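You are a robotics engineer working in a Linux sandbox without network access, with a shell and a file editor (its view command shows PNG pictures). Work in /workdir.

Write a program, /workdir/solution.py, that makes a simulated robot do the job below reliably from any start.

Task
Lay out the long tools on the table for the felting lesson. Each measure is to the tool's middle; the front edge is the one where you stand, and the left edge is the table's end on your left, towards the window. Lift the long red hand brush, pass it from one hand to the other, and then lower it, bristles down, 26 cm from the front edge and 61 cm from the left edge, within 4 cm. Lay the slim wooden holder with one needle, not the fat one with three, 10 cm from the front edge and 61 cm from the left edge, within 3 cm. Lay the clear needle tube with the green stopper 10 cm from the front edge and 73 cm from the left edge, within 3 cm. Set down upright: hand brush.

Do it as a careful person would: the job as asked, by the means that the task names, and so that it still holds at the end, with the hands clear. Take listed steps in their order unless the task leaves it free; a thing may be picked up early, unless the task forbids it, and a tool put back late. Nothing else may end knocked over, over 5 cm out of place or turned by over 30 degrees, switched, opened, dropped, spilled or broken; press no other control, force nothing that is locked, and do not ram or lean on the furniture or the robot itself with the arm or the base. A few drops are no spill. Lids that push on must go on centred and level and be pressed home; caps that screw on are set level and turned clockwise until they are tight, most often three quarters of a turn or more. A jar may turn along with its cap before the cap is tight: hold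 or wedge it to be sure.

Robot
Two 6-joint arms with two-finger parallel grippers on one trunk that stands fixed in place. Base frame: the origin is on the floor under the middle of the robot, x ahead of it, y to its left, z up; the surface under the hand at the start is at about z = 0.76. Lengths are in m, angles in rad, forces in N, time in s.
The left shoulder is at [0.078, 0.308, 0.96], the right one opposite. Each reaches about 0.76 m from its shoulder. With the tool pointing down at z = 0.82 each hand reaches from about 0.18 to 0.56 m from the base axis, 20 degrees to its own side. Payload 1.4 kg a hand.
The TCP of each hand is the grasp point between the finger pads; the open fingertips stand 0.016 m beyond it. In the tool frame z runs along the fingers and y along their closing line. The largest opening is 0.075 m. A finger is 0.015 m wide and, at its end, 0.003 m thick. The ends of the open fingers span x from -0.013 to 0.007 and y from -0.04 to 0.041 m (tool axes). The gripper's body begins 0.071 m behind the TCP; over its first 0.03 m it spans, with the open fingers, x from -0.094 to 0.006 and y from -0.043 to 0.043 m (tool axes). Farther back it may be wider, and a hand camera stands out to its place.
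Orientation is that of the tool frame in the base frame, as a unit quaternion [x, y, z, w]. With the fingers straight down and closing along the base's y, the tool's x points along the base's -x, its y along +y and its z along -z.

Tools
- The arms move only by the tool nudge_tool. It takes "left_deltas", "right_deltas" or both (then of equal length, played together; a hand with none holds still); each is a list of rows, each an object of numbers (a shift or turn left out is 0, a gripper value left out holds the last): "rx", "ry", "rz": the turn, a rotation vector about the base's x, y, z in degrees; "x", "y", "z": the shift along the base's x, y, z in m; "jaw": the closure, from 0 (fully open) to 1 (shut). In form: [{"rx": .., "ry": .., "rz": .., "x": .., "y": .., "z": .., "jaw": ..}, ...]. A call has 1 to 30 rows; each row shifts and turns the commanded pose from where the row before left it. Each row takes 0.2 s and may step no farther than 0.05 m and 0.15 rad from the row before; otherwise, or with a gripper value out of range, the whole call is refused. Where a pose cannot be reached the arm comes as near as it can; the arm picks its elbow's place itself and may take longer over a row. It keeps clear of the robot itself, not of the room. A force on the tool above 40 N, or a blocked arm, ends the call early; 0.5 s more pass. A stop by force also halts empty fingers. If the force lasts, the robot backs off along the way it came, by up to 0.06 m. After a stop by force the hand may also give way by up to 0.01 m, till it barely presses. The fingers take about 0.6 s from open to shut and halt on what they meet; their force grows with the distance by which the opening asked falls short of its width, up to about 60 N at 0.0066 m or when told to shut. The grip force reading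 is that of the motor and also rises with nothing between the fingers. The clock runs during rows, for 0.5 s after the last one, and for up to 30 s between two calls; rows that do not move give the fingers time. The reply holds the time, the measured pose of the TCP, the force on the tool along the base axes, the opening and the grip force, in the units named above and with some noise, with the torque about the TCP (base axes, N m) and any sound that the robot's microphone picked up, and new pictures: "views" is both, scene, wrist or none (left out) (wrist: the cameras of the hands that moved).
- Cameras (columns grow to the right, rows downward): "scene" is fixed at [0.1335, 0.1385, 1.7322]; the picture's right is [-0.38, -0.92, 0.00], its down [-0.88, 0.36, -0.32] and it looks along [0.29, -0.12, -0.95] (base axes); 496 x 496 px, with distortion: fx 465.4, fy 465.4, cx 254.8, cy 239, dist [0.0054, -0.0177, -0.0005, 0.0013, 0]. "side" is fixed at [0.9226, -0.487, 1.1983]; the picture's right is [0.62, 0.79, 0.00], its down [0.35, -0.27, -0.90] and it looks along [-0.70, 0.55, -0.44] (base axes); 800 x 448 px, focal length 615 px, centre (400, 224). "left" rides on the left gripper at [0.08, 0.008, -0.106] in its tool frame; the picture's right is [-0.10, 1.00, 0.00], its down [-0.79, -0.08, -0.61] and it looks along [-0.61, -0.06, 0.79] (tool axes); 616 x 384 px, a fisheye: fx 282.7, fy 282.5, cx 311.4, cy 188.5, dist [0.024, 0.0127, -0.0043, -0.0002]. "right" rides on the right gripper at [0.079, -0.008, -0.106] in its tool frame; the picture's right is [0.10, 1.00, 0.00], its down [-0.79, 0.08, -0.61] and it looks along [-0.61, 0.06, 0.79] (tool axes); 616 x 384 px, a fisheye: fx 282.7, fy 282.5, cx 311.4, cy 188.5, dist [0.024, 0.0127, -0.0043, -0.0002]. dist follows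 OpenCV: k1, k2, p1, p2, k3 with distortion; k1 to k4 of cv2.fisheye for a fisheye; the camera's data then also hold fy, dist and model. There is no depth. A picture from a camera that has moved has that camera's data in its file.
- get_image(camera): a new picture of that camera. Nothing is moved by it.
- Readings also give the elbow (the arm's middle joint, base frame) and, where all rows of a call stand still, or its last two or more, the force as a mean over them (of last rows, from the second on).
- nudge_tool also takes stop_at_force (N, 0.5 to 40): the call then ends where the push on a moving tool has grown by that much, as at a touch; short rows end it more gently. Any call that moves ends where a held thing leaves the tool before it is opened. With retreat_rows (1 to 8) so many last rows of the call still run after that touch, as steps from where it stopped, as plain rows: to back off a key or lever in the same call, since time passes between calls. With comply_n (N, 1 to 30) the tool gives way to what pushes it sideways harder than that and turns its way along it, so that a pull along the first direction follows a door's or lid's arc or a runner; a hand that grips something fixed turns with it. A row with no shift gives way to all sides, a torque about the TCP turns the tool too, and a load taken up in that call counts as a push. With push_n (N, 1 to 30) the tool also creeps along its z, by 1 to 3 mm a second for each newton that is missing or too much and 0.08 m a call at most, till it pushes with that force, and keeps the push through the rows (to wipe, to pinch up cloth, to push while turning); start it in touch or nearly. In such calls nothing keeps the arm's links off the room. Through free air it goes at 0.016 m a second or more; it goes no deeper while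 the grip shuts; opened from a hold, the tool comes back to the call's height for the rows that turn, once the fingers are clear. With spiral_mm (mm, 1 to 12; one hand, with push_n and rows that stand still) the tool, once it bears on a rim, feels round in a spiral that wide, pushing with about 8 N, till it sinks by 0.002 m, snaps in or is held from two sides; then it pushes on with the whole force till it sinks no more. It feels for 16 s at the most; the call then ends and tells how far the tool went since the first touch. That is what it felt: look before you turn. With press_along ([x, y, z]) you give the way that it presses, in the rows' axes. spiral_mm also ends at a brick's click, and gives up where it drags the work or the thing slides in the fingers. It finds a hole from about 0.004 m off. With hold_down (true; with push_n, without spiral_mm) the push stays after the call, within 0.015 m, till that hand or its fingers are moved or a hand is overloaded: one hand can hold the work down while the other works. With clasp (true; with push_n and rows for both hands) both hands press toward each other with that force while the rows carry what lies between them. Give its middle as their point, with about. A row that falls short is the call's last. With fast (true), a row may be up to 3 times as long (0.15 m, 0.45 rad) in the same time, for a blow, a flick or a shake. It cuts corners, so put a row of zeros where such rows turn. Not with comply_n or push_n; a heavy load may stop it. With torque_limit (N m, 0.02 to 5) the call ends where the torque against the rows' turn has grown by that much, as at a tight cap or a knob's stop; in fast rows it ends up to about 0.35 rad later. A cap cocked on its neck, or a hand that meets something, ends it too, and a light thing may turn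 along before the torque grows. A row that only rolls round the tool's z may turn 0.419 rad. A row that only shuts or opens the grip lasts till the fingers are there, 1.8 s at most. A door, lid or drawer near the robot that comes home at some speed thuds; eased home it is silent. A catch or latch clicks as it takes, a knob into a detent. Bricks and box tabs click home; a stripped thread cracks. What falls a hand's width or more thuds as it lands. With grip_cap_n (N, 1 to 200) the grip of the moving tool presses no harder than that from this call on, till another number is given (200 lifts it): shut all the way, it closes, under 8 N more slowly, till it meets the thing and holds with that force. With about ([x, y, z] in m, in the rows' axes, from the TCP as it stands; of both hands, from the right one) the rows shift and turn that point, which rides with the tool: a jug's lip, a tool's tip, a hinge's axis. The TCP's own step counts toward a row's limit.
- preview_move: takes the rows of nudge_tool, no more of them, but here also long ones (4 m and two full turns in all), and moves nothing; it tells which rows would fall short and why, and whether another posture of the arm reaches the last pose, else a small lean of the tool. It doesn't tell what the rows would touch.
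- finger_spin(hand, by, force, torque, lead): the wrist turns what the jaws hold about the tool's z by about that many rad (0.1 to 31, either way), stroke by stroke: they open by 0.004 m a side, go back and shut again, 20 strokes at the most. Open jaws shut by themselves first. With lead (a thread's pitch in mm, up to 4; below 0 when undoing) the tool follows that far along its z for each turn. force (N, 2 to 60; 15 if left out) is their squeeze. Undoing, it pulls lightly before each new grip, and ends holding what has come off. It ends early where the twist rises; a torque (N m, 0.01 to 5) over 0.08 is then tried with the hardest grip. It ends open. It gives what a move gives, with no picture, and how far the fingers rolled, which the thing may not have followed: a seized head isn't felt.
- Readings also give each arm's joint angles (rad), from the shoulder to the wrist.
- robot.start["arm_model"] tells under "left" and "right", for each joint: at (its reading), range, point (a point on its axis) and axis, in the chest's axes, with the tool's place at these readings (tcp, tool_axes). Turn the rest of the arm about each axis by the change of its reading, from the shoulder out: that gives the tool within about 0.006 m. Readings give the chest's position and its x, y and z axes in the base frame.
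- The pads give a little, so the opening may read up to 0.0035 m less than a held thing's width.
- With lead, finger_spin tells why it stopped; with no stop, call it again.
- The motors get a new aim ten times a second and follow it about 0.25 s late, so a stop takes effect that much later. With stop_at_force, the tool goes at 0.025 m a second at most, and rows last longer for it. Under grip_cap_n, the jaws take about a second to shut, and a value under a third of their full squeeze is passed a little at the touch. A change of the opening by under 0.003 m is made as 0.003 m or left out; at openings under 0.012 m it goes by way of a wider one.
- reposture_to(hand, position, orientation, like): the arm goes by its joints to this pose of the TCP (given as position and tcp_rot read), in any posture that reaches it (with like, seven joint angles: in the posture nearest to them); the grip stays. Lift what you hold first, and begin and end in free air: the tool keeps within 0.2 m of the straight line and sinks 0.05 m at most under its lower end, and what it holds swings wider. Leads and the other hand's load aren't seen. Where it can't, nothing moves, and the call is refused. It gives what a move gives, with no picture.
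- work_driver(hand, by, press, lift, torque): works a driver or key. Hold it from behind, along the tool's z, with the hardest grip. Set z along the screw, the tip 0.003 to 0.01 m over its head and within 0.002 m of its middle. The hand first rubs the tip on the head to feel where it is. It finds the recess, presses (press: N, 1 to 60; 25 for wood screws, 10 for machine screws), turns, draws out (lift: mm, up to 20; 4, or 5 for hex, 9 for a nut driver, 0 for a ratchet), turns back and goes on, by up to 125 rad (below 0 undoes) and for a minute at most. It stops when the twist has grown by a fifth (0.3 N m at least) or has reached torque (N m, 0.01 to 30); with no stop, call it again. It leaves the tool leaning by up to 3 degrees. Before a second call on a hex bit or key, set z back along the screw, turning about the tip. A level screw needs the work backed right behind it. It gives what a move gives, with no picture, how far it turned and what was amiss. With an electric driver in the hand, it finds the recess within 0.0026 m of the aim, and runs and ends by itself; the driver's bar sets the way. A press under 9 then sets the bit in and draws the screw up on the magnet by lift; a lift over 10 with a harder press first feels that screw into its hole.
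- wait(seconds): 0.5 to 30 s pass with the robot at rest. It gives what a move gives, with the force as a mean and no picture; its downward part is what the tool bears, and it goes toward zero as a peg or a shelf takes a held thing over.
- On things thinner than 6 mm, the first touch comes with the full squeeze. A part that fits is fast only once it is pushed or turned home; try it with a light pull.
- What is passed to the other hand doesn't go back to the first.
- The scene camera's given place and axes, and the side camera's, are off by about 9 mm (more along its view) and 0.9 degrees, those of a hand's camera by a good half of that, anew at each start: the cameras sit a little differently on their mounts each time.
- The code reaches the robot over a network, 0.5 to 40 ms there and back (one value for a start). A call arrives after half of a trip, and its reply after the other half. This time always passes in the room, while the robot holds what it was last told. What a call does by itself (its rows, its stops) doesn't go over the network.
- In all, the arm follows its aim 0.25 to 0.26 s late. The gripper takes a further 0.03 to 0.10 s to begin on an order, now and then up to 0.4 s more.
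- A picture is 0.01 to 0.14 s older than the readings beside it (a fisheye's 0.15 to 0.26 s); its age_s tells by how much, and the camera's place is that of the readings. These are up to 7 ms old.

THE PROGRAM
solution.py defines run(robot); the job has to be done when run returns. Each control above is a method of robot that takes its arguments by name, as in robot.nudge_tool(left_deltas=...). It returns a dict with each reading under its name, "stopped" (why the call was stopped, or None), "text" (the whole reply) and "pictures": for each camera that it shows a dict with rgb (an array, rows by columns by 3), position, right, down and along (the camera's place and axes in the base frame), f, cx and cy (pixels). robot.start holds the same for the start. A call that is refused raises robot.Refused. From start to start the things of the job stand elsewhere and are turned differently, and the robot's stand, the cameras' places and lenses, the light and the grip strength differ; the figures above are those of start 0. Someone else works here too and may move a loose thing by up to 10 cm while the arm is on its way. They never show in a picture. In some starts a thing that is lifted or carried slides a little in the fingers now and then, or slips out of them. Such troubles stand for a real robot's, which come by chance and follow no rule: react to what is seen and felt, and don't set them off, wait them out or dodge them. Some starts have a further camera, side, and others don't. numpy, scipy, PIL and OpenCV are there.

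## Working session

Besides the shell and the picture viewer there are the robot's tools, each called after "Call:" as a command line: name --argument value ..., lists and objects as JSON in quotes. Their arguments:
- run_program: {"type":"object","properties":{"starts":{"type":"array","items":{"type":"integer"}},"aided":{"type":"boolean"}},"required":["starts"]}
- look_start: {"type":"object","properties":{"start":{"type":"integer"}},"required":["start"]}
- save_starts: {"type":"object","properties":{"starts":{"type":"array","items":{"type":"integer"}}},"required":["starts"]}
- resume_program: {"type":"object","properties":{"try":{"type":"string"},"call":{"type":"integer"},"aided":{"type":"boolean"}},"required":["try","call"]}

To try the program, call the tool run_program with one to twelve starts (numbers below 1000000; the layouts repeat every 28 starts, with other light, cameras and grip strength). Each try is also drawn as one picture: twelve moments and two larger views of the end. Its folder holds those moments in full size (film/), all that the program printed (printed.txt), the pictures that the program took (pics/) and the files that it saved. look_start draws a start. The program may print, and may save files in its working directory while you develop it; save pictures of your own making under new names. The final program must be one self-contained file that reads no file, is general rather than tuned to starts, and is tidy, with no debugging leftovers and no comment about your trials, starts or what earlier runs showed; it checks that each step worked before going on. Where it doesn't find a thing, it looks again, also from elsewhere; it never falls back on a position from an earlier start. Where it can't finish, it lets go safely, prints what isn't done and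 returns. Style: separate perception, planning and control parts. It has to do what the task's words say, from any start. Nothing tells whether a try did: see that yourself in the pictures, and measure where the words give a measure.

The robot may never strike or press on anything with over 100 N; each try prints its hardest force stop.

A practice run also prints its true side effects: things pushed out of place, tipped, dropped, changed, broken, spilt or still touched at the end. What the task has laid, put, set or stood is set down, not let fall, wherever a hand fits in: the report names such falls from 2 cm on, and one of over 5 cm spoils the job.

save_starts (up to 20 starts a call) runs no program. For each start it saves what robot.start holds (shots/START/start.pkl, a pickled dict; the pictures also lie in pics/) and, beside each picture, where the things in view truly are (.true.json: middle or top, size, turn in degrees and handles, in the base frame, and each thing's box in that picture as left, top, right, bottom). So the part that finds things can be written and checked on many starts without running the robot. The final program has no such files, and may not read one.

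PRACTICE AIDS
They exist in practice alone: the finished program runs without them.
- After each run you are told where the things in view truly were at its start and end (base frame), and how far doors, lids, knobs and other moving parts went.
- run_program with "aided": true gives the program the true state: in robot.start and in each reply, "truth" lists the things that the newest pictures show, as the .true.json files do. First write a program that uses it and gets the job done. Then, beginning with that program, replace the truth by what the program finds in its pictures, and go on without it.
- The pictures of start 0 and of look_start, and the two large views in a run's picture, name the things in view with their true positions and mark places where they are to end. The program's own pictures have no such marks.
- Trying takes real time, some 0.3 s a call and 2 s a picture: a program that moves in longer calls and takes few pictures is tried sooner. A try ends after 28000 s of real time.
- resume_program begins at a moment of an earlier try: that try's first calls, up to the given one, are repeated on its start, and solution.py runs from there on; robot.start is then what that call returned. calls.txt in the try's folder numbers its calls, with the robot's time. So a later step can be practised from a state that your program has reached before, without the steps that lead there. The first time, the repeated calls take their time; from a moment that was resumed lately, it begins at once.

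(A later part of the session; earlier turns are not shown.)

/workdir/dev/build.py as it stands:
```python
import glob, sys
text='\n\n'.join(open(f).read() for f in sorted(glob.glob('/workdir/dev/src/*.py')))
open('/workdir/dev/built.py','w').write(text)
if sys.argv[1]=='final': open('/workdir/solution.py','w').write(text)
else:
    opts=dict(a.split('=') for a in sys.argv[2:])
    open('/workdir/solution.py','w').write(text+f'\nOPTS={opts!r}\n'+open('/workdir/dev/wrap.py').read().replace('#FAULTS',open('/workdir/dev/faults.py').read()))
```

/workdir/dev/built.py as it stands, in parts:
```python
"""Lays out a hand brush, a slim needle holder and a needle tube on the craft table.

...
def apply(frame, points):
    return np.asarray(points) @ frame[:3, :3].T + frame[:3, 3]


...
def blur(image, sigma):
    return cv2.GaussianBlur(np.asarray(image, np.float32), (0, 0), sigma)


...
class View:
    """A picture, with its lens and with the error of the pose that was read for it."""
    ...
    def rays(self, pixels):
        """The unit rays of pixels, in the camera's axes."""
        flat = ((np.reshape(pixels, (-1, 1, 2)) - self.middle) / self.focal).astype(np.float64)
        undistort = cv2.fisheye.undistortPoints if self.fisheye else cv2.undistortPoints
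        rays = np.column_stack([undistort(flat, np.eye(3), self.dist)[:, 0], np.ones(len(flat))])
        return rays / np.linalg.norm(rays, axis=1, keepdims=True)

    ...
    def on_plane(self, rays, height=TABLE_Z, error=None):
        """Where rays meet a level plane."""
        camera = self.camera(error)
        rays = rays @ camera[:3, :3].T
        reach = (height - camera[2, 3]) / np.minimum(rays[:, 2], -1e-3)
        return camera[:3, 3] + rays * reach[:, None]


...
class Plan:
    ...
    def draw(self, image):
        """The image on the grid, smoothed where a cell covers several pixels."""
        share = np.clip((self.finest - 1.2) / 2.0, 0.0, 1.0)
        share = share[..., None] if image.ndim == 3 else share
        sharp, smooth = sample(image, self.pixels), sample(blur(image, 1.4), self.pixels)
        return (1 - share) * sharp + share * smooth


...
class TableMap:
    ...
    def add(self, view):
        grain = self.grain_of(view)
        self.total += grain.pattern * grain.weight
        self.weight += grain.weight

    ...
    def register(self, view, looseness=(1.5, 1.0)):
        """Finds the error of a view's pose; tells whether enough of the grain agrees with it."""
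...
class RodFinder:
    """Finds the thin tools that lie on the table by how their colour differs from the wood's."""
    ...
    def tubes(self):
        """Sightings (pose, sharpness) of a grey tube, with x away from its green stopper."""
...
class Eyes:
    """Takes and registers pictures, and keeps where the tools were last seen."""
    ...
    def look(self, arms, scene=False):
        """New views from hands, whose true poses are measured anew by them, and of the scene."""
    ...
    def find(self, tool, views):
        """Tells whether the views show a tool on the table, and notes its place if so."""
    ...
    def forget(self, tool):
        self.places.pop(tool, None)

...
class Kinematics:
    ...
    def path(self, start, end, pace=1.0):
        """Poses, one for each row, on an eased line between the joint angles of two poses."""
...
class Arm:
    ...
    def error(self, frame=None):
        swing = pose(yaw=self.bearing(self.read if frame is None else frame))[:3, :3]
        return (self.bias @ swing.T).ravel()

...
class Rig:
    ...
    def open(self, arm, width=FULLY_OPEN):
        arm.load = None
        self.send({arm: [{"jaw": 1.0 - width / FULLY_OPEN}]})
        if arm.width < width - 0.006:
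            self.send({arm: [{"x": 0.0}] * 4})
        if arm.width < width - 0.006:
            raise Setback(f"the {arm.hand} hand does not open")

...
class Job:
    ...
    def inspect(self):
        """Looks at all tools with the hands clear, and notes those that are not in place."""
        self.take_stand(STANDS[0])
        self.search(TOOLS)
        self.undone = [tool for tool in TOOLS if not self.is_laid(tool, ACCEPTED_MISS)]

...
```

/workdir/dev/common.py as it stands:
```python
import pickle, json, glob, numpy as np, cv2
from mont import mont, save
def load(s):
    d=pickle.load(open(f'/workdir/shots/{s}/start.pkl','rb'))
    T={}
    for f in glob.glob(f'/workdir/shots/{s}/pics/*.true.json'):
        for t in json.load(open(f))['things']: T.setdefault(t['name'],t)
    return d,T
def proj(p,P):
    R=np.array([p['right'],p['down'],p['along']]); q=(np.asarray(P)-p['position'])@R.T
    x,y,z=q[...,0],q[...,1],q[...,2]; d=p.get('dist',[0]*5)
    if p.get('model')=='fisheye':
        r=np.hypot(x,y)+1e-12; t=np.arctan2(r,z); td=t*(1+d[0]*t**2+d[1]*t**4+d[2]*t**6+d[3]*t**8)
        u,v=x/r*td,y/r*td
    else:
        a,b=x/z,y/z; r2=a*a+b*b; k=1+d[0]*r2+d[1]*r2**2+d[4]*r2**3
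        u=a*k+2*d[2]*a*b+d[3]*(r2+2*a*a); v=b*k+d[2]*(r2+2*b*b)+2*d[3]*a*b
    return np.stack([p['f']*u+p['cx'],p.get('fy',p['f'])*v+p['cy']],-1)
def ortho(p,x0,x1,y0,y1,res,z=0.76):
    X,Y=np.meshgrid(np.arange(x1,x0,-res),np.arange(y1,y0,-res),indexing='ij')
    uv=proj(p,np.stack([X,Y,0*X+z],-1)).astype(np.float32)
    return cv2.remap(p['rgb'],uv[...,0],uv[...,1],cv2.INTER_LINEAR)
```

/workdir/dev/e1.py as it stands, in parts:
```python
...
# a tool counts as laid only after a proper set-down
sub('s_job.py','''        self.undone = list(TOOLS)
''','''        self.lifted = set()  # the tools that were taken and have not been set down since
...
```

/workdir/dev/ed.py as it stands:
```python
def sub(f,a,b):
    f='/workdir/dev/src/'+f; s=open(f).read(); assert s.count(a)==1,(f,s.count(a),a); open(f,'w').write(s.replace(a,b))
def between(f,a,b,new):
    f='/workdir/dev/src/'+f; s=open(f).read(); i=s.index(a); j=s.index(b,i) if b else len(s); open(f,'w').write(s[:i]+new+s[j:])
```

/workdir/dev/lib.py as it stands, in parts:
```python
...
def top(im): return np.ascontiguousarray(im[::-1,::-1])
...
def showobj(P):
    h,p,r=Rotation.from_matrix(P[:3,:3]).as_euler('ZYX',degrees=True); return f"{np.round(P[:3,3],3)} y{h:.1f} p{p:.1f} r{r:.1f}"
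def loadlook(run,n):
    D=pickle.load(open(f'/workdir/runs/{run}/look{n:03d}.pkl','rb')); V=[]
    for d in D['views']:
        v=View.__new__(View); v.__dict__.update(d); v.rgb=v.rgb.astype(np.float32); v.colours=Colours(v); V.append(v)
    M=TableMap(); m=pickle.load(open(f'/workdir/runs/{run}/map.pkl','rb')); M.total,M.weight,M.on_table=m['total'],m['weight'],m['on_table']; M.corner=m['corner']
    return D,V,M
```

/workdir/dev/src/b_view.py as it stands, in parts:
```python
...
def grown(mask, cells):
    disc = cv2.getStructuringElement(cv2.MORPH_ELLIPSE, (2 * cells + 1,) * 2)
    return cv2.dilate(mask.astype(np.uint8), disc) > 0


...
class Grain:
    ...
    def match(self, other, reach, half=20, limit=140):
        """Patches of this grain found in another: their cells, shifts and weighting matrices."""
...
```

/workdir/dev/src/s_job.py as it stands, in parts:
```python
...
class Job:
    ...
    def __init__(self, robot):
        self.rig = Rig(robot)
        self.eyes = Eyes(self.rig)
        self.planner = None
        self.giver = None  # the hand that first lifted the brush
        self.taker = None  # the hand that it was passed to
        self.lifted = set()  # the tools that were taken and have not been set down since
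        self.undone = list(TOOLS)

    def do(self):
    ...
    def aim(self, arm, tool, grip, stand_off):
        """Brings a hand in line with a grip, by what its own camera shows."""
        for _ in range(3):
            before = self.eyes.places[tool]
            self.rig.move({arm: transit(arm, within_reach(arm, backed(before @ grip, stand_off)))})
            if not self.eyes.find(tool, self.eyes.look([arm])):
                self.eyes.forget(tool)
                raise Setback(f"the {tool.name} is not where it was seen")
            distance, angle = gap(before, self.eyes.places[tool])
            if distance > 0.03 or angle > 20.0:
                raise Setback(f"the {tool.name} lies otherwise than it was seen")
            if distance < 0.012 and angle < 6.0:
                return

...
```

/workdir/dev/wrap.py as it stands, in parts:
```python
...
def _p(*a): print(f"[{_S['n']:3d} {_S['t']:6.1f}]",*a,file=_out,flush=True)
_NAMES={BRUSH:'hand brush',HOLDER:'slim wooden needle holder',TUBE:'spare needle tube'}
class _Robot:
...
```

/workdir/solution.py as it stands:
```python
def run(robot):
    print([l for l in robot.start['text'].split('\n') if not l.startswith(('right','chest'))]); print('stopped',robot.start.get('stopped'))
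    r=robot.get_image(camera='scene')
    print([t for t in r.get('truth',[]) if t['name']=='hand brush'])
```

```bash
cd /workdir/dev; python build.py final; cat > t36.py <<'E'
from lib import *
import json
def fileview(p):
    j=json.load(open(p[:-4]+'.json')); j['rgb']=cv2.imread(p)[...,::-1]; return View(j)
def newref(view):
    logs=np.log(blur(view.rgb,0.6)+6.0)
    pixels=np.moveaxis(np.mgrid[2:view.rgb.shape[1]:5,2:view.rgb.shape[0]:5],0,-1).reshape(-1,2)
    pixels=pixels[view.colours.inside[pixels[:,1],pixels[:,0]]]
    x,y,_=view.on_plane(view.rays(pixels)).T
    L=logs[pixels[:,1],pixels[:,0]]; T=np.column_stack([L[:,0]-L[:,1],L[:,1]-L[:,2],L.mean(1)])
    plain=(T[:,2]>np.log(60))&(T[:,0]<0.5)
    ahead=plain&(x>0.36)&(x<0.62)&(np.abs(y)<0.55)
    n=ahead.sum()
    t=T[ahead if n>50 else plain]
    t=t[np.abs(t[:,:2]-np.median(t[:,:2],0)).max(1)<0.12]
    share=len(t)/max(n,1)
    return np.median(t[t[:,2]>=np.median(t[:,2])],0),n,share
if __name__=='__main__':
    files=[f for r in ('015','028','030','024') for f in sorted(glob.glob(f'/workdir/runs/{r}_*/pics/*.png')) if 'side' not in f]+[f for f in glob.glob('/workdir/shots/*/pics/*.png') if 'side' not in f]
    out=[]
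    for f in files:
        v=fileview(f); c=v.colours; logs=np.log(blur(v.rgb,0.6)+6)
        old=np.array([(logs[...,0]-logs[...,1]-c.redness).mean(),(logs[...,1]-logs[...,2]-c.yellowness).mean(),(logs.mean(2)-c.brightness).mean()])
        new,n,share=newref(v); out.append((f,old,new,n,share))
    pickle.dump(out,open('refs.pkl','wb'))
E
time python t36.py; python - <<'E'
import pickle,numpy as np
np.set_printoptions(precision=3,suppress=True,linewidth=200)
o=pickle.load(open('/workdir/dev/refs.pkl','rb')); d=np.array([x[2]-x[1] for x in o]); print(len(o)); print(np.percentile(d,[0,1,5,50,95,99,100],axis=0))
print('new',np.percentile([x[2] for x in o],[0,1,5,50,95,99,100],axis=0)); print('n',np.percentile([x[3] for x in o],[0,1,5,50]),'share',np.percentile([x[4] for x in o],[0,1,5,50]))
seen=set()
for i in np.argsort(-np.abs(d[:,:2]).max(1))[:60]:
    k=o[i][0].split('/')[3]+o[i][0][-9:]
    if k not in seen: seen.add(k); print(o[i][0][9:],o[i][1],o[i][2],o[i][3],round(o[i][4],2))
E
```

```text
1661
[[-0.159 -0.186 -0.141]
 [-0.052 -0.042 -0.072]
 [-0.02  -0.018 -0.027]
 [-0.004  0.002  0.017]
 [ 0.008  0.013  0.107]
 [ 0.019  0.025  0.195]
 [ 0.061  0.039  0.371]]
new [[-0.002  0.017  4.742]
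 [ 0.018  0.089  4.881]
 [ 0.097  0.109  4.943]
 [ 0.165  0.18   5.132]
 [ 0.214  0.256  5.334]
 [ 0.236  0.27   5.396]
 [ 0.296  0.287  5.502]]
n [ 842.  1028.8 1278.  2162. ] share [0.573 0.635 0.742 0.931]
runs/030_start792799/pics/114_right.png [0.1   0.283 5.18 ] [0.018 0.097 5.068] 2052 0.86
runs/028_start159351/pics/136_scene.png [0.157 0.181 5.131] [-0.002  0.017  5.502] 2909 0.63
runs/030_start807479/pics/071_right.png [0.091 0.109 5.029] [0.027 0.03  5.356] 1972 0.9
runs/028_start114902/pics/032_left.png [0.154 0.233 4.91 ] [0.214 0.264 4.917] 954 0.97
shots/29/pics/000_left.png [0.188 0.245 5.273] [0.24  0.266 5.298] 1837 0.82
shots/28/pics/000_left.png [0.174 0.227 5.267] [0.172 0.186 5.248] 1814 0.9
runs/030_start899053/pics/146_right.png [0.121 0.122 5.408] [0.08  0.128 5.46 ] 1697 0.95
runs/028_start840686/pics/053_left.png [0.194 0.215 5.128] [0.232 0.24  5.099] 1240 0.97
shots/35/pics/000_left.png [0.165 0.151 4.993] [0.155 0.116 5.052] 1349 0.86
shots/0/pics/000_right.png [0.103 0.096 4.999] [0.07  0.071 5.123] 2011 0.97
shots/20/pics/000_left.png [0.164 0.193 4.894] [0.152 0.161 4.954] 1392 0.96
runs/024_start19/pics/109_right.png [0.188 0.203 5.041] [0.196 0.234 5.018] 3017 0.95
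runs/028_start840686/pics/149_right.png [0.189 0.228 5.331] [0.158 0.229 5.378] 1756 0.96
shots/6/pics/000_right.png [0.176 0.199 5.347] [0.145 0.209 5.391] 2168 0.87
real	1m19.201s
user	1m12.745s
sys	0m2.823s
```

```bash
cd /workdir; python - <<'E'
import cv2,numpy as np
f=['runs/028_start159351/pics/136_scene.png','runs/030_start807479/pics/071_right.png','runs/028_start114902/pics/032_left.png','shots/29/pics/000_left.png']
im=[cv2.imread(x) for x in f]; im=[cv2.resize(i,(int(i.shape[1]*300/i.shape[0]),300)) for i in im]
a=np.hstack(im[:2]); b=np.hstack(im[2:]); a=np.pad(a,((0,0),(0,b.shape[1]-a.shape[1]),(0,0)))
cv2.imwrite('dev/tmp.png',np.vstack([a,b]))
E
```

```text
(no output)
```

View /workdir/dev/tmp.png

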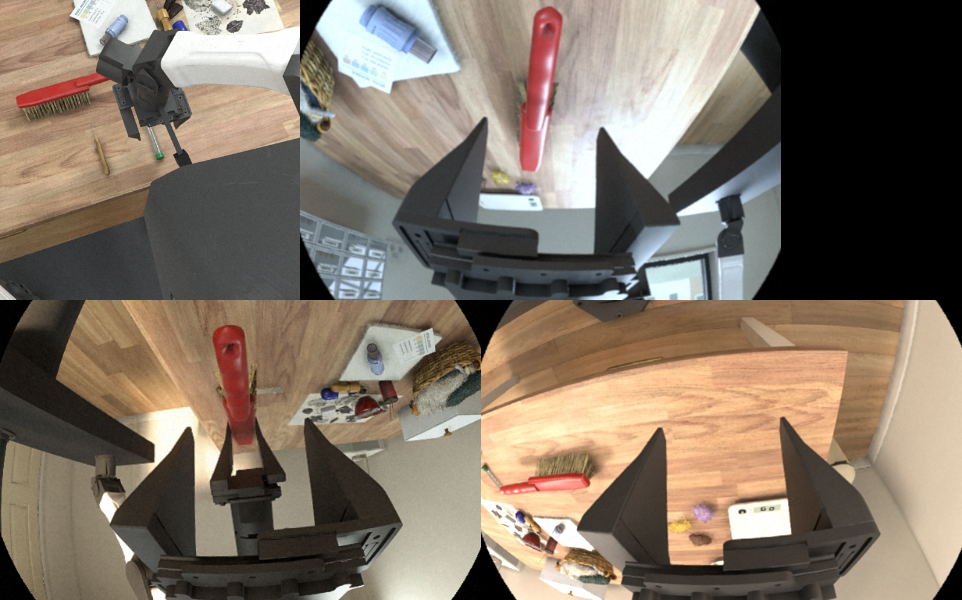

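```bash
cd /workdir/dev; python - <<'E'
s=open('t36.py').read()
s=s.replace("t=t[np.abs(t[:,:2]-np.median(t[:,:2],0)).max(1)<0.12]","w=t[:,0]+t[:,1]; t=t[w>np.percentile(w,80)-0.2]")
open('t36.py','w').write(s)
E
python t36.py; cat > t37.py <<'E'
import pickle,numpy as np
np.set_printoptions(precision=3,suppress=True,linewidth=200)
o=pickle.load(open('/workdir/dev/refs.pkl','rb')); d=np.array([x[2]-x[1] for x in o]); print(len(o)); print(np.percentile(d,[0,1,5,50,95,99,100],axis=0))
print('new',np.percentile([x[2] for x in o],[0,1,5,50,95,99,100],axis=0)); print('n',np.percentile([x[3] for x in o],[0,1,5,50]),'share',np.percentile([x[4] for x in o],[0,1,5,50]))
seen=set()
for key in (np.abs(d[:,:2]).max(1),np.abs(d[:,2])):
  for i in np.argsort(-key)[:40]:
    k=o[i][0].split('/')[3]+o[i][0][-9:]
    if k not in seen: seen.add(k); print(o[i][0][9:],o[i][1],o[i][2],o[i][3],round(o[i][4],2))
  print()
E
python t37.py
```

```text
1661
[[-0.083 -0.186 -0.141]
 [-0.05  -0.042 -0.079]
 [-0.019 -0.017 -0.028]
 [-0.004  0.002  0.017]
 [ 0.009  0.014  0.105]
 [ 0.02   0.024  0.178]
 [ 0.06   0.039  0.297]]
new [[0.016 0.04  4.742]
 [0.018 0.09  4.878]
 [0.098 0.109 4.943]
 [0.165 0.18  5.131]
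 [0.216 0.256 5.333]
 [0.236 0.27  5.394]
 [0.295 0.287 5.456]]
n [ 842.  1028.8 1278.  2162. ] share [0.478 0.617 0.741 0.943]
runs/030_start792799/pics/114_right.png [0.1   0.283 5.18 ] [0.018 0.097 5.068] 2052 0.86
runs/030_start807479/pics/071_right.png [0.091 0.109 5.029] [0.036 0.04  5.326] 1972 0.86
runs/028_start114902/pics/032_left.png [0.154 0.233 4.91 ] [0.214 0.264 4.915] 954 0.99
shots/6/pics/000_right.png [0.176 0.199 5.347] [0.131 0.21  5.406] 2168 0.94
shots/29/pics/000_left.png [0.188 0.245 5.273] [0.234 0.263 5.304] 1837 0.82
shots/28/pics/000_left.png [0.174 0.227 5.267] [0.17  0.185 5.261] 1814 0.83

runs/015_start3474/pics/002_left.png [0.14  0.141 5.164] [0.123 0.115 5.335] 1545 0.94
shots/0/pics/000_left.png [0.114 0.128 5.005] [0.099 0.1   5.168] 1498 0.93
runs/024_start18/pics/002_left.png [0.221 0.192 4.98 ] [0.21  0.178 5.142] 1392 1.0
runs/028_start601368/pics/002_left.png [0.166 0.165 5.116] [0.147 0.143 5.275] 1442 0.95
runs/028_start458392/pics/138_left.png [0.119 0.189 4.956] [0.099 0.172 5.11 ] 1428 0.99
runs/030_start458368/pics/002_left.png [0.182 0.216 5.215] [0.158 0.193 5.366] 1548 0.87
shots/12/pics/000_left.png [0.196 0.184 4.976] [0.184 0.159 5.123] 1409 1.0
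runs/024_start4/pics/058_left.png [0.182 0.147 5.122] [0.168 0.134 5.268] 1589 0.92
shots/27/pics/000_left.png [0.143 0.145 5.017] [0.132 0.131 5.163] 1496 0.99
runs/024_start11/pics/121_right.png [0.202 0.163 4.882] [0.222 0.183 4.742] 1917 1.0
```

```bash
cd /workdir/dev; python - <<'E'
from ed import *
import inspect,ed
print(inspect.getsource(ed)[:600])
E
grep -n "class Colours" -A32 src/b_view.py | head -50; ls ../runs | sed 's/_.*//' | uniq -c | tr '\n' ' '; ls ../runs/015_start3474 | head -30 | tr '\n' ' '; ls ../runs/*/look*.pkl | sed 's/_.*//' | uniq -c | tr '\n' ' '
```

```text
def sub(f,a,b):
    f='/workdir/dev/src/'+f; s=open(f).read(); assert s.count(a)==1,(f,s.count(a),a); open(f,'w').write(s.replace(a,b))
def between(f,a,b,new):
    f='/workdir/dev/src/'+f; s=open(f).read(); i=s.index(a); j=s.index(b,i) if b else len(s); open(f,'w').write(s[:i]+new+s[j:])

108:class Colours:
109-    """A picture's pixels sorted by colour, reckoned from the colour of the table's wood."""
110-
111-    def __init__(self, view):
112-        logs = np.log(blur(view.rgb, 0.6) + 6.0)
113-        self.light = np.log(view.rgb.mean(2) + 6.0)
114-        redness, yellowness = logs[..., 0] - logs[..., 1], logs[..., 1] - logs[..., 2]
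115-        rows, columns = np.mgrid[0:view.rgb.shape[0], 0:view.rgb.shape[1]]
116-        off_axis = np.hypot(columns - view.middle[0], rows - view.middle[1]) / view.focal[0]
117-        self.inside = off_axis < 1.08
118-        warm = (self.inside & (redness > 0.05) & (redness < 0.5) & (redness + yellowness > 0.17)
119-                & (self.light > np.log(60.0)))
120-        warm = warm if warm.sum() > 500 else self.inside
121-        bright = warm & (self.light >= np.median(self.light[warm]))
122-        self.redness = redness - np.median(redness[bright])
123-        self.yellowness = yellowness - np.median(yellowness[bright])
124-        self.brightness = logs.mean(2) - np.median(logs.mean(2)[bright])
125-        self.red = (self.inside & (self.redness > 0.38)
126-                    & (self.yellowness < 0.5 * self.redness - 0.15))
127-        self.green = (self.inside & (self.redness < -0.4) & (self.yellowness > -0.05)
128-                      & (self.brightness > -1.6))
129-        self.olive = self.inside & (blur(self.yellowness - self.redness, 1.0) > 0.1) & ~self.green
130-        self.dark = (self.brightness < -0.75) & (self.redness < 0.2) & (self.yellowness < 0.08)
131-        wood = ((np.abs(self.redness) < 0.14) & (np.abs(self.yellowness) < 0.15)
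132-                & (self.redness + self.yellowness > -0.2) & (self.brightness > -0.95) & self.inside)
133-        self.wood = shrunk(blur(wood, 1.5) > 0.6, 2) & ~grown(self.red | self.dark, 3)
134-
135-
136-class Grid:
137-    """Square cells on a level plane: rows run along x, columns along y."""
138-
139-    def __init__(self, low, high, cell=CELL):
140-        self.low, self.cell = np.array(low, float), cell
      1 003       6 004       1 005       1 006       4 007       1 008       1 009       1 010       1 011       4 012      12 013       8 014       8 015       1 016       8 017       1 018       8 019       1 020       1 021       1 022       8 023       8 024       1 025       1 026       2 027       8 028       1 029      10 030       1 031       1 032       1 033       1 034       1 035 calls.txt dev.txt film film.png log.pkl look009.pkl look012.pkl look014.pkl look035.pkl look038.pkl look048.pkl look052.pkl look068.pkl look071.pkl look073.pkl look082.pkl look094.pkl look096.pkl look098.pkl look113.pkl look130.pkl look133.pkl map.pkl pics printed.txt solution.py      22 ../runs/006      79 ../runs/007      68 ../runs/012     205 ../runs/013     140 ../runs/014     136 ../runs/015       7 ../runs/016     162 ../runs/017     150 ../runs/019     209 ../runs/023     111 ../runs/024      36 ../runs/027      12 ../runs/029       8 ../runs/031 
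```

```bash
cd /workdir/dev; cat > t38.py <<'E'
# regression of the finders over saved looks: python t38.py <tag> <runs...>
from lib import *
import re,sys,os
NAMES={'hand brush':(BRUSH,'hand brush'),'slim needle holder':(HOLDER,'slim wooden needle holder'),'needle tube':(TUBE,'spare needle tube')}
out={}
for run in [os.path.basename(d) for r in sys.argv[2:] for d in sorted(glob.glob(f'/workdir/runs/{r}_*'))]:
    todo={}
    for l in open(f'/workdir/runs/{run}/dev.txt'):
        m=re.match(r'\[\s*(\d+).*find (hand brush|slim needle holder|needle tube)',l)
        if m: todo.setdefault(int(m[1]),[]).append(m[2])
    for n,tools in todo.items():
        if not os.path.exists(f'/workdir/runs/{run}/look{n:03d}.pkl'): continue
        D,V,M=loadlook(run,n); e=Eyes.__new__(Eyes); e.table=M
        reg=[]
        for v in V:
            if v.on_hand:
                was=v.error.copy(); v.registered=False; M.register(v); reg.append((bool(v.registered),v.error-was))
        for name in tools:
            e.places={t:D['places'][t.name] for t in TOOLS if t.name in D['places']}
            tool,tn=NAMES[name]; ok=e.find(tool,V); t=D['truth'].get(tn)
            out[run,n,name]=(e.places[tool] if ok else None,None if t is None or t['n']!=n else apply(D['F'],t['centre']),reg)
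pickle.dump(out,open(f'reg_{sys.argv[1]}.pkl','wb'))
E
(timeout 3000 python t38.py old 013 014 015 024 > old.log 2>&1 &) ; sleep 5
python - <<'E'
from ed import *
between('b_view.py',"        redness, yellowness = logs[..., 0] - logs[..., 1]","        self.red = (self.inside",'''        shades = np.dstack([-np.diff(logs, axis=2), logs.mean(2)])
        rows, columns = np.mgrid[0:view.rgb.shape[0], 0:view.rgb.shape[1]]
        off_axis = np.hypot(columns - view.middle[0], rows - view.middle[1]) / view.focal[0]
        self.inside = off_axis < 1.08
        self.redness, self.yellowness, self.brightness = np.moveaxis(
            shades - self.shade_of_table(view, shades), 2, 0)
''')
sub('b_view.py','''~grown(self.red | self.dark, 3)
''','''~grown(self.red | self.dark, 3)

    def shade_of_table(self, view, shades):
        """The usual redness, yellowness and brightness of the wood straight before the robot."""
        cells = np.argwhere(self.inside[::5, ::5]) * 5
        x, y, _ = view.on_plane(view.rays(cells[:, ::-1])).T
        shades = shades[tuple(cells.T)]
        plain = (shades[:, 0] < 0.5) & (shades[:, 2] > np.log(60.0))
        ahead = (x > 0.36) & (x < 0.62) & (np.abs(y) < 0.55)
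        for wanted in (plain, ahead):
            if (wanted := wanted & plain).sum() > 50:
                chosen = wanted
        warmth = shades[:, 0] + shades[:, 1]
''')
between('b_view.py',"        for wanted in (plain, ahead):","\n\nclass Grid",'''        shades = next((shades[mask] for mask in (plain & ahead, plain) if mask.sum() > 50), shades)
        warmth = shades[:, 0] + shades[:, 1]
        wood = shades[warmth > np.percentile(warmth, 80) - 0.2]
        return [*np.median(wood[:, :2], axis=0), np.percentile(wood[:, 2], 70)]
''')
E
sed -n 106,146p src/b_view.py; cat > t39.py <<'E'
from t36 import *
o=pickle.load(open('refs.pkl','rb')); out=[]
for f,old,_,n,share in o:
    v=fileview(f); c=v.colours; logs=np.log(blur(v.rgb,0.6)+6)
    new=np.array([(logs[...,0]-logs[...,1]-c.redness).mean(),(logs[...,1]-logs[...,2]-c.yellowness).mean(),(logs.mean(2)-c.brightness).mean()]); out.append((f,old,new,n,share))
pickle.dump(out,open('refs.pkl','wb')); print(c.redness.dtype)
E
python t39.py; python t37.py
```

```text
class Colours:
    """A picture's pixels sorted by colour, reckoned from the colour of the table's wood."""

    def __init__(self, view):
        logs = np.log(blur(view.rgb, 0.6) + 6.0)
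        self.light = np.log(view.rgb.mean(2) + 6.0)
        shades = np.dstack([-np.diff(logs, axis=2), logs.mean(2)])
        rows, columns = np.mgrid[0:view.rgb.shape[0], 0:view.rgb.shape[1]]
        off_axis = np.hypot(columns - view.middle[0], rows - view.middle[1]) / view.focal[0]
        self.inside = off_axis < 1.08
        self.redness, self.yellowness, self.brightness = np.moveaxis(
            shades - self.shade_of_table(view, shades), 2, 0)
        self.red = (self.inside & (self.redness > 0.38)
                    & (self.yellowness < 0.5 * self.redness - 0.15))
        self.green = (self.inside & (self.redness < -0.4) & (self.yellowness > -0.05)
                      & (self.brightness > -1.6))
        self.olive = self.inside & (blur(self.yellowness - self.redness, 1.0) > 0.1) & ~self.green
        self.dark = (self.brightness < -0.75) & (self.redness < 0.2) & (self.yellowness < 0.08)
        wood = ((np.abs(self.redness) < 0.14) & (np.abs(self.yellowness) < 0.15)
                & (self.redness + self.yellowness > -0.2) & (self.brightness > -0.95) & self.inside)
        self.wood = shrunk(blur(wood, 1.5) > 0.6, 2) & ~grown(self.red | self.dark, 3)

    def shade_of_table(self, view, shades):
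        """The usual redness, yellowness and brightness of the wood straight before the robot."""
        cells = np.argwhere(self.inside[::5, ::5]) * 5
        x, y, _ = view.on_plane(view.rays(cells[:, ::-1])).T
        shades = shades[tuple(cells.T)]
        plain = (shades[:, 0] < 0.5) & (shades[:, 2] > np.log(60.0))
        ahead = (x > 0.36) & (x < 0.62) & (np.abs(y) < 0.55)
        shades = next((shades[mask] for mask in (plain & ahead, plain) if mask.sum() > 50), shades)
        warmth = shades[:, 0] + shades[:, 1]
        wood = shades[warmth > np.percentile(warmth, 80) - 0.2]
        return [*np.median(wood[:, :2], axis=0), np.percentile(wood[:, 2], 70)]


class Grid:
    """Square cells on a level plane: rows run along x, columns along y."""

    def __init__(self, low, high, cell=CELL):
float32
1661
[[-0.075 -0.19  -0.18 ]
 [-0.037 -0.036 -0.099]
 [-0.002 -0.009 -0.043]
 [ 0.01   0.005  0.002]
 [ 0.024  0.02   0.085]
 [ 0.033  0.027  0.162]
 [ 0.069  0.053  0.277]]
new [[0.025 0.058 4.707]
 [0.031 0.09  4.865]
 [0.114 0.114 4.925]
 [0.18  0.185 5.115]
 [0.229 0.257 5.314]
 [0.254 0.271 5.376]
 [0.311 0.29  5.446]]
n [ 842.  1028.8 1278.  2162. ] share [0.478 0.617 0.741 0.943]
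runs/030_start792799/pics/154_right.png [0.1   0.283 5.184] [0.027 0.093 5.058] 2051 0.86
shots/29/pics/000_left.png [0.188 0.245 5.273] [0.257 0.268 5.283] 1837 0.82
runs/028_start114902/pics/032_left.png [0.154 0.233 4.91 ] [0.211 0.252 4.896] 954 0.99
runs/024_start17/pics/110_right.png [0.165 0.176 5.172] [0.186 0.229 5.076] 2419 0.86
runs/030_start807479/pics/071_right.png [0.091 0.109 5.029] [0.058 0.058 5.306] 1972 0.86
runs/028_start840686/pics/053_left.png [0.194 0.215 5.128] [0.243 0.241 5.088] 1240 1.0
shots/6/pics/000_scene.png [0.222 0.231 5.152] [0.207 0.184 5.096] 3268 0.92
runs/028_start159351/pics/037_right.png [0.213 0.209 5.055] [0.254 0.235 5.03 ] 1468 0.94
runs/028_start601368/pics/119_right.png [0.156 0.187 5.389] [0.195 0.194 5.375] 4167 0.97
runs/024_start11/pics/121_right.png [0.202 0.163 4.882] [0.239 0.185 4.707] 1917 1.0
runs/030_start792799/pics/018_left.png [0.178 0.152 5.035] [0.214 0.184 4.911] 2184 0.93

runs/024_start18/pics/076_left.png [0.234 0.186 4.95 ] [0.251 0.201 4.77 ] 2446 1.0
runs/015_start3474/pics/002_left.png [0.14  0.141 5.164] [0.138 0.135 5.317] 1545 0.94
runs/028_start601368/pics/002_left.png [0.166 0.165 5.116] [0.168 0.163 5.251] 1442 0.95
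runs/028_start458392/pics/138_left.png [0.119 0.189 4.956] [0.116 0.189 5.091] 1428 0.99
shots/27/pics/000_left.png [0.143 0.145 5.017] [0.144 0.142 5.148] 1496 0.99
shots/12/pics/000_left.png [0.196 0.184 4.976] [0.198 0.186 5.105] 1409 1.0
shots/0/pics/000_left.png [0.114 0.128 5.005] [0.118 0.124 5.132] 1498 0.93
```

```bash
cd /workdir/dev; python - <<'E'
from ed import *
sub('s_job.py','''            if not self.eyes.find(tool, self.eyes.look([arm])):
                self.eyes.forget(tool)
''','''            if not self.eyes.find(tool, self.eyes.look([arm])):
                if tool in self.missed and gap(self.missed[tool], before)[0] < 0.015:
                    return  # a new search found it here again, so only this view fails
                self.missed[tool] = before
                self.eyes.forget(tool)
''')
sub('s_job.py','''        self.undone = list(TOOLS)
''','''        self.missed = {}  # where a hand's camera did not see a tool from close by
        self.undone = list(TOOLS)
''')
E
(timeout 3000 python t38.py new 013 014 015 024 > new.log 2>&1 &); sleep 560; cat old.log new.log; ls -la reg_*.pkl; pgrep -f t38 | wc -l
```

```text
4ls: cannot access 'reg_*.pkl': No such file or directory
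```

Call:
save_starts --starts '[200001,200102,200203,200304,200405,200506,200607,200708,200809,200910,201011,201112,201213,201314,201415,201516,201617,201718,201819,201920]'

```text
shots/200001: start.pkl, pics/000_scene.true.json, pics/000_right.true.json, pics/000_left.true.json, pics/000_side.true.json
shots/200102: start.pkl, pics/000_scene.true.json, pics/000_right.true.json, pics/000_left.true.json, pics/000_side.true.json
shots/200203: start.pkl, pics/000_scene.true.json, pics/000_right.true.json, pics/000_left.true.json, pics/000_side.true.json
shots/200304: start.pkl, pics/000_scene.true.json, pics/000_right.true.json, pics/000_left.true.json, pics/000_side.true.json
shots/200405: start.pkl, pics/000_scene.true.json, pics/000_right.true.json, pics/000_left.true.json, pics/000_side.true.json
shots/200506: start.pkl, pics/000_scene.true.json, pics/000_right.true.json, pics/000_left.true.json, pics/000_side.true.json
shots/200607: start.pkl, pics/000_scene.true.json, pics/000_right.true.json, pics/000_left.true.json, pics/000_side.true.json
shots/200708: start.pkl, pics/000_scene.true.json, pics/000_right.true.json, pics/000_left.true.json, pics/000_side.true.json
shots/200809: start.pkl, pics/000_scene.true.json, pics/000_right.true.json, pics/000_left.true.json, pics/000_side.true.json
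shots/200910: start.pkl, pics/000_scene.true.json, pics/000_right.true.json, pics/000_left.true.json, pics/000_side.true.json
shots/201011: start.pkl, pics/000_scene.true.json, pics/000_right.true.json, pics/000_left.true.json, pics/000_side.true.json
shots/201112: start.pkl, pics/000_scene.true.json, pics/000_right.true.json, pics/000_left.true.json, pics/000_side.true.json
shots/201213: start.pkl, pics/000_scene.true.json, pics/000_right.true.json, pics/000_left.true.json, pics/000_side.true.json
shots/201314: start.pkl, pics/000_scene.true.json, pics/000_right.true.json, pics/000_left.true.json, pics/000_side.true.json
shots/201415: start.pkl, pics/000_scene.true.json, pics/000_right.true.json, pics/000_left.true.json, pics/000_side.true.json
shots/201516: start.pkl, pics/000_scene.true.json, pics/000_right.true.json, pics/000_left.true.json, pics/000_side.true.json
shots/201617: start.pkl, pics/000_scene.true.json, pics/000_right.true.json, pics/000_left.true.json, pics/000_side.true.json
shots/201718: start.pkl, pics/000_scene.true.json, pics/000_right.true.json, pics/000_left.true.json, pics/000_side.true.json
shots/201819: start.pkl, pics/000_scene.true.json, pics/000_right.true.json, pics/000_left.true.json, pics/000_side.true.json
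shots/201920: start.pkl, pics/000_scene.true.json, pics/000_right.true.json, pics/000_left.true.json, pics/000_side.true.json
```

Call:
save_starts --starts '[300001,300102,300203,300304,300405,300506,300607,300708,300809,300910,301011,301112,301213,301314,301415,301516,301617,301718,301819,301920]'

```text
shots/300001: start.pkl, pics/000_scene.true.json, pics/000_right.true.json, pics/000_left.true.json, pics/000_side.true.json
shots/300102: start.pkl, pics/000_scene.true.json, pics/000_right.true.json, pics/000_left.true.json, pics/000_side.true.json
shots/300203: start.pkl, pics/000_scene.true.json, pics/000_right.true.json, pics/000_left.true.json, pics/000_side.true.json
shots/300304: start.pkl, pics/000_scene.true.json, pics/000_right.true.json, pics/000_left.true.json, pics/000_side.true.json
shots/300405: start.pkl, pics/000_scene.true.json, pics/000_right.true.json, pics/000_left.true.json, pics/000_side.true.json
shots/300506: start.pkl, pics/000_scene.true.json, pics/000_right.true.json, pics/000_left.true.json, pics/000_side.true.json
shots/300607: start.pkl, pics/000_scene.true.json, pics/000_right.true.json, pics/000_left.true.json, pics/000_side.true.json
shots/300708: start.pkl, pics/000_scene.true.json, pics/000_right.true.json, pics/000_left.true.json, pics/000_side.true.json
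shots/300809: start.pkl, pics/000_scene.true.json, pics/000_right.true.json, pics/000_left.true.json, pics/000_side.true.json
shots/300910: start.pkl, pics/000_scene.true.json, pics/000_right.true.json, pics/000_left.true.json, pics/000_side.true.json
shots/301011: start.pkl, pics/000_scene.true.json, pics/000_right.true.json, pics/000_left.true.json, pics/000_side.true.json
shots/301112: start.pkl, pics/000_scene.true.json, pics/000_right.true.json, pics/000_left.true.json, pics/000_side.true.json
shots/301213: start.pkl, pics/000_scene.true.json, pics/000_right.true.json, pics/000_left.true.json, pics/000_side.true.json
shots/301314: start.pkl, pics/000_scene.true.json, pics/000_right.true.json, pics/000_left.true.json, pics/000_side.true.json
shots/301415: start.pkl, pics/000_scene.true.json, pics/000_right.true.json, pics/000_left.true.json, pics/000_side.true.json
shots/301516: start.pkl, pics/000_scene.true.json, pics/000_right.true.json, pics/000_left.true.json, pics/000_side.true.json
shots/301617: start.pkl, pics/000_scene.true.json, pics/000_right.true.json, pics/000_left.true.json, pics/000_side.true.json
shots/301718: start.pkl, pics/000_scene.true.json, pics/000_right.true.json, pics/000_left.true.json, pics/000_side.true.json
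shots/301819: start.pkl, pics/000_scene.true.json, pics/000_right.true.json, pics/000_left.true.json, pics/000_side.true.json
shots/301920: start.pkl, pics/000_scene.true.json, pics/000_right.true.json, pics/000_left.true.json, pics/000_side.true.json
```

```bash
cd /workdir/dev; cat > t40.py <<'E'
from t36 import *
rows=[]
for d in sorted(glob.glob('/workdir/shots/[23]?????')):
    for c in ('right','left','scene'):
        f=f'{d}/pics/000_{c}.png'; v=fileview(f); C=v.colours
        cells=np.argwhere(C.inside[::3,::3])*3; x,y,_=v.on_plane(v.rays(cells[:,::-1])).T
        m=(x>0.36)&(x<0.55)&(y>-0.35)&(y<0.4); k=tuple(cells[m].T); lit=~C.dark[k]&~C.red[k]
        logs=np.log(blur(v.rgb,0.6)+6); ref=((logs[...,0]-logs[...,1]-C.redness).mean(),(logs[...,1]-logs[...,2]-C.yellowness).mean())
        rows.append((f,C.wood[k][lit].mean(),(v.rgb[k].max(1)>250).mean(),*ref))
A=np.array([r[1:] for r in rows]); print(np.percentile(A,[0,5,50,95,100],axis=0))
pick=list(np.argsort(A[:,0])[:4])+list(np.argsort(-A[:,1])[:6])+list(np.argsort(A[:,2]+A[:,3])[[0,-1]])
ims=[]
for i in pick:
    print(rows[i][0][15:],A[i]); im=cv2.imread(rows[i][0]); ims.append(cv2.resize(im,(320,220),interpolation=cv2.INTER_AREA))
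cv2.imwrite('tmp.png',np.vstack([np.hstack(ims[i:i+4]) for i in (0,4,8)]))
E
python t40.py; ls reg_*.pkl; cat old.log new.log
```

```text
[[0.543 0.    0.097 0.101]
 [0.822 0.    0.128 0.139]
 [0.906 0.    0.174 0.187]
 [0.952 0.034 0.241 0.271]
 [0.963 0.263 0.284 0.296]]
300203/pics/000_scene.png [0.543 0.003 0.178 0.233]
200607/pics/000_scene.png [0.681 0.042 0.142 0.184]
300809/pics/000_scene.png [0.731 0.021 0.213 0.208]
200203/pics/000_left.png [0.771 0.04  0.243 0.274]
300405/pics/000_left.png [0.902 0.263 0.206 0.226]
201415/pics/000_scene.png [0.921 0.174 0.148 0.151]
300506/pics/000_right.png [0.805 0.171 0.189 0.17 ]
200607/pics/000_scene.png [0.681 0.042 0.142 0.184]
200203/pics/000_left.png [0.771 0.04  0.243 0.274]
301920/pics/000_left.png [0.853 0.036 0.097 0.148]
301617/pics/000_right.png [0.875 0.    0.125 0.101]
300102/pics/000_scene.png [0.868 0.    0.284 0.29 ]
reg_new.pkl
reg_old.pkl
```

View /workdir/dev/tmp.png

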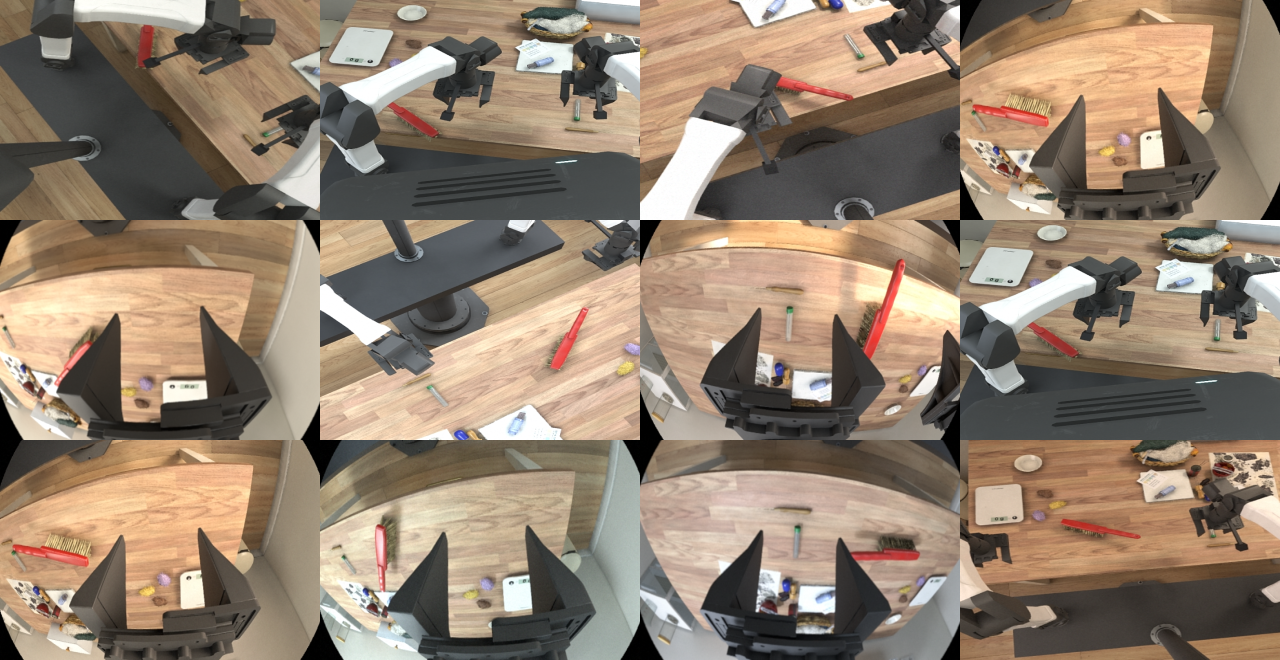

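```bash
cd /workdir/dev; cat > t41.py <<'E'
import pickle,numpy as np,sys
np.set_printoptions(precision=1,suppress=True,linewidth=200)
R={t:pickle.load(open(f'reg_{t}.pkl','rb')) for t in sys.argv[1:]}
for t,D in R.items():
    for name in ('hand brush','slim needle holder','needle tube'):
        K=[k for k in D if k[2]==name]; e=[np.linalg.norm(D[k][0][:2,3]-D[k][1][:2])*1000 for k in K if D[k][0] is not None and D[k][1] is not None]
        print(t,name,len(K),'none',sum(D[k][0] is None for k in K),np.percentile(e,[50,90,99,100]))
    print('unreg',sum(not r[0] for k in D for r in D[k][2]))
a,b=R.values()
for k in a:
    p,q=a[k][0],b[k][0]
    if (p is None)!=(q is None) or (p is not None and (np.linalg.norm(p[:3,3]-q[:3,3])>0.005 or p[:3,0]@q[:3,0]<0.99)): print(k,None if p is None else p[:3,3]*1000,None if q is None else q[:3,3]*1000,None if a[k][1] is None else a[k][1]*1000)
E
python t41.py old new; python build.py dev
```

```text
old hand brush 217 none 0 [ 3.1 37.2 41.1 42.2]
old slim needle holder 150 none 0 [  9.5  11.8  14.  227.1]
old needle tube 148 none 0 [ 5.5  8.  10.6 11. ]
unreg 0
new hand brush 217 none 0 [ 3.3 37.3 41.2 42.5]
new slim needle holder 150 none 0 [  9.5  11.8  14.  227. ]
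new needle tube 148 none 0 [ 5.6  8.1 10.8 56.6]
unreg 0
('014_start105', 127, 'needle tube') [ 386.3 -115.7  769. ] [345.8 -75.8 769. ] [ 389.2 -112.1  769. ]
('024_start11', 56, 'hand brush') [522.5  97.6 826.9] [524.2 103.8 826.9] [524.7 101.4 790. ]
('024_start15', 35, 'hand brush') [364.4 310.9 779.5] [370.4 317.5 778.8] [341.2 340.8 778. ]
```

```bash
cd /workdir/dev; cat > t42.py <<'E'
from lib import *
R=pickle.load(open('reg_new.pkl','rb'))
for k,(p,t,_) in R.items():
    if k[2]!='hand brush' and t is not None and np.linalg.norm(p[:2,3]-t[:2])>0.02: print(k,p[:3,3],t)
D,V,M=loadlook('014_start105',127); ims=[]
for v in V:
    F=RodFinder(v,M,TUBE.radius); print([(showobj(p),round(float(s),2)) for p,s in F.tubes()])
    rgb=F.plan.draw(v.rgb); a=np.s_[110:290,300:560]
    ims.append(np.vstack([top(rgb[a])[...,::-1],np.repeat(top(np.clip(128+600*F.yellow[a],0,255))[...,None],3,2)]))
cv2.imwrite('tmp.png',cv2.resize(np.hstack(ims).astype(np.uint8),None,fx=1.5,fy=1.5))
E
python t42.py; grep -n "127 \|13[0-9] " ../runs/014_start105/dev.txt | cut -c1-150 | head
```

```text
('013_start16', 9, 'slim needle holder') [0.42  0.007 0.766] [ 0.379 -0.216  0.766]
('014_start105', 127, 'needle tube') [ 0.346 -0.076  0.769] [ 0.389 -0.112  0.769]
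[]
[('[ 0.386 -0.116  0.769] y0.6 p0.0 r0.0', 0.44)]
[('[ 0.346 -0.076  0.769] y85.7 p0.0 r0.0', 0.61)]
14:[ 11   43.6]   find hand brush [0.523 0.129 0.76 ] y128.8 p0.2 r0.0  TRUE(11) [0.52  0.133 0.799] y129.0 t0 z[0.76, 0.838]
22:[ 14   57.4]   find hand brush [0.522 0.13  0.76 ] y128.5 p-0.1 r0.0  TRUE(14) [0.52  0.133 0.799] y129.0 t0 z[0.76, 0.838]
25:[ 16   60.4]   find hand brush [0.522 0.129 0.759] y128.6 p0.1 r-0.0  TRUE(16) [0.52  0.133 0.799] y129.0 t0 z[0.76, 0.838]
107:[127  225.2]   look left [0.271 0.46  0.998] h-0 l2 b-0 err [ 1.9 -8.1 -1.4] [-4.3  2.8  3.7] (np.int64(123), 123) 
108:[127  225.2]   look right [ 0.263 -0.413  0.998] h0 l3 b1 err [-1.5 -6.7 -1.1] [-2.2 -5.5  2.8] (np.int64(154), 156) 
109:[127  225.2]   find hand brush [0.55  0.007 0.76 ] y79.8 p0.0 r-0.0  TRUE(127) [0.548 0.01  0.799] y80.0 t0 z[0.76, 0.838]
110:[127  225.2]   find slim needle holder [0.383 0.002 0.766] y1.6 p0.0 r0.0  TRUE(127) [0.374 0.008 0.766] y90.0 t90 z[0.76, 0.771]
111:[127  225.2]   find needle tube [ 0.386 -0.116  0.769] y0.6 p0.0 r0.0  TRUE(127) [ 0.389 -0.112  0.769] y-90.0 t90 z[0.756, 0.781]
```

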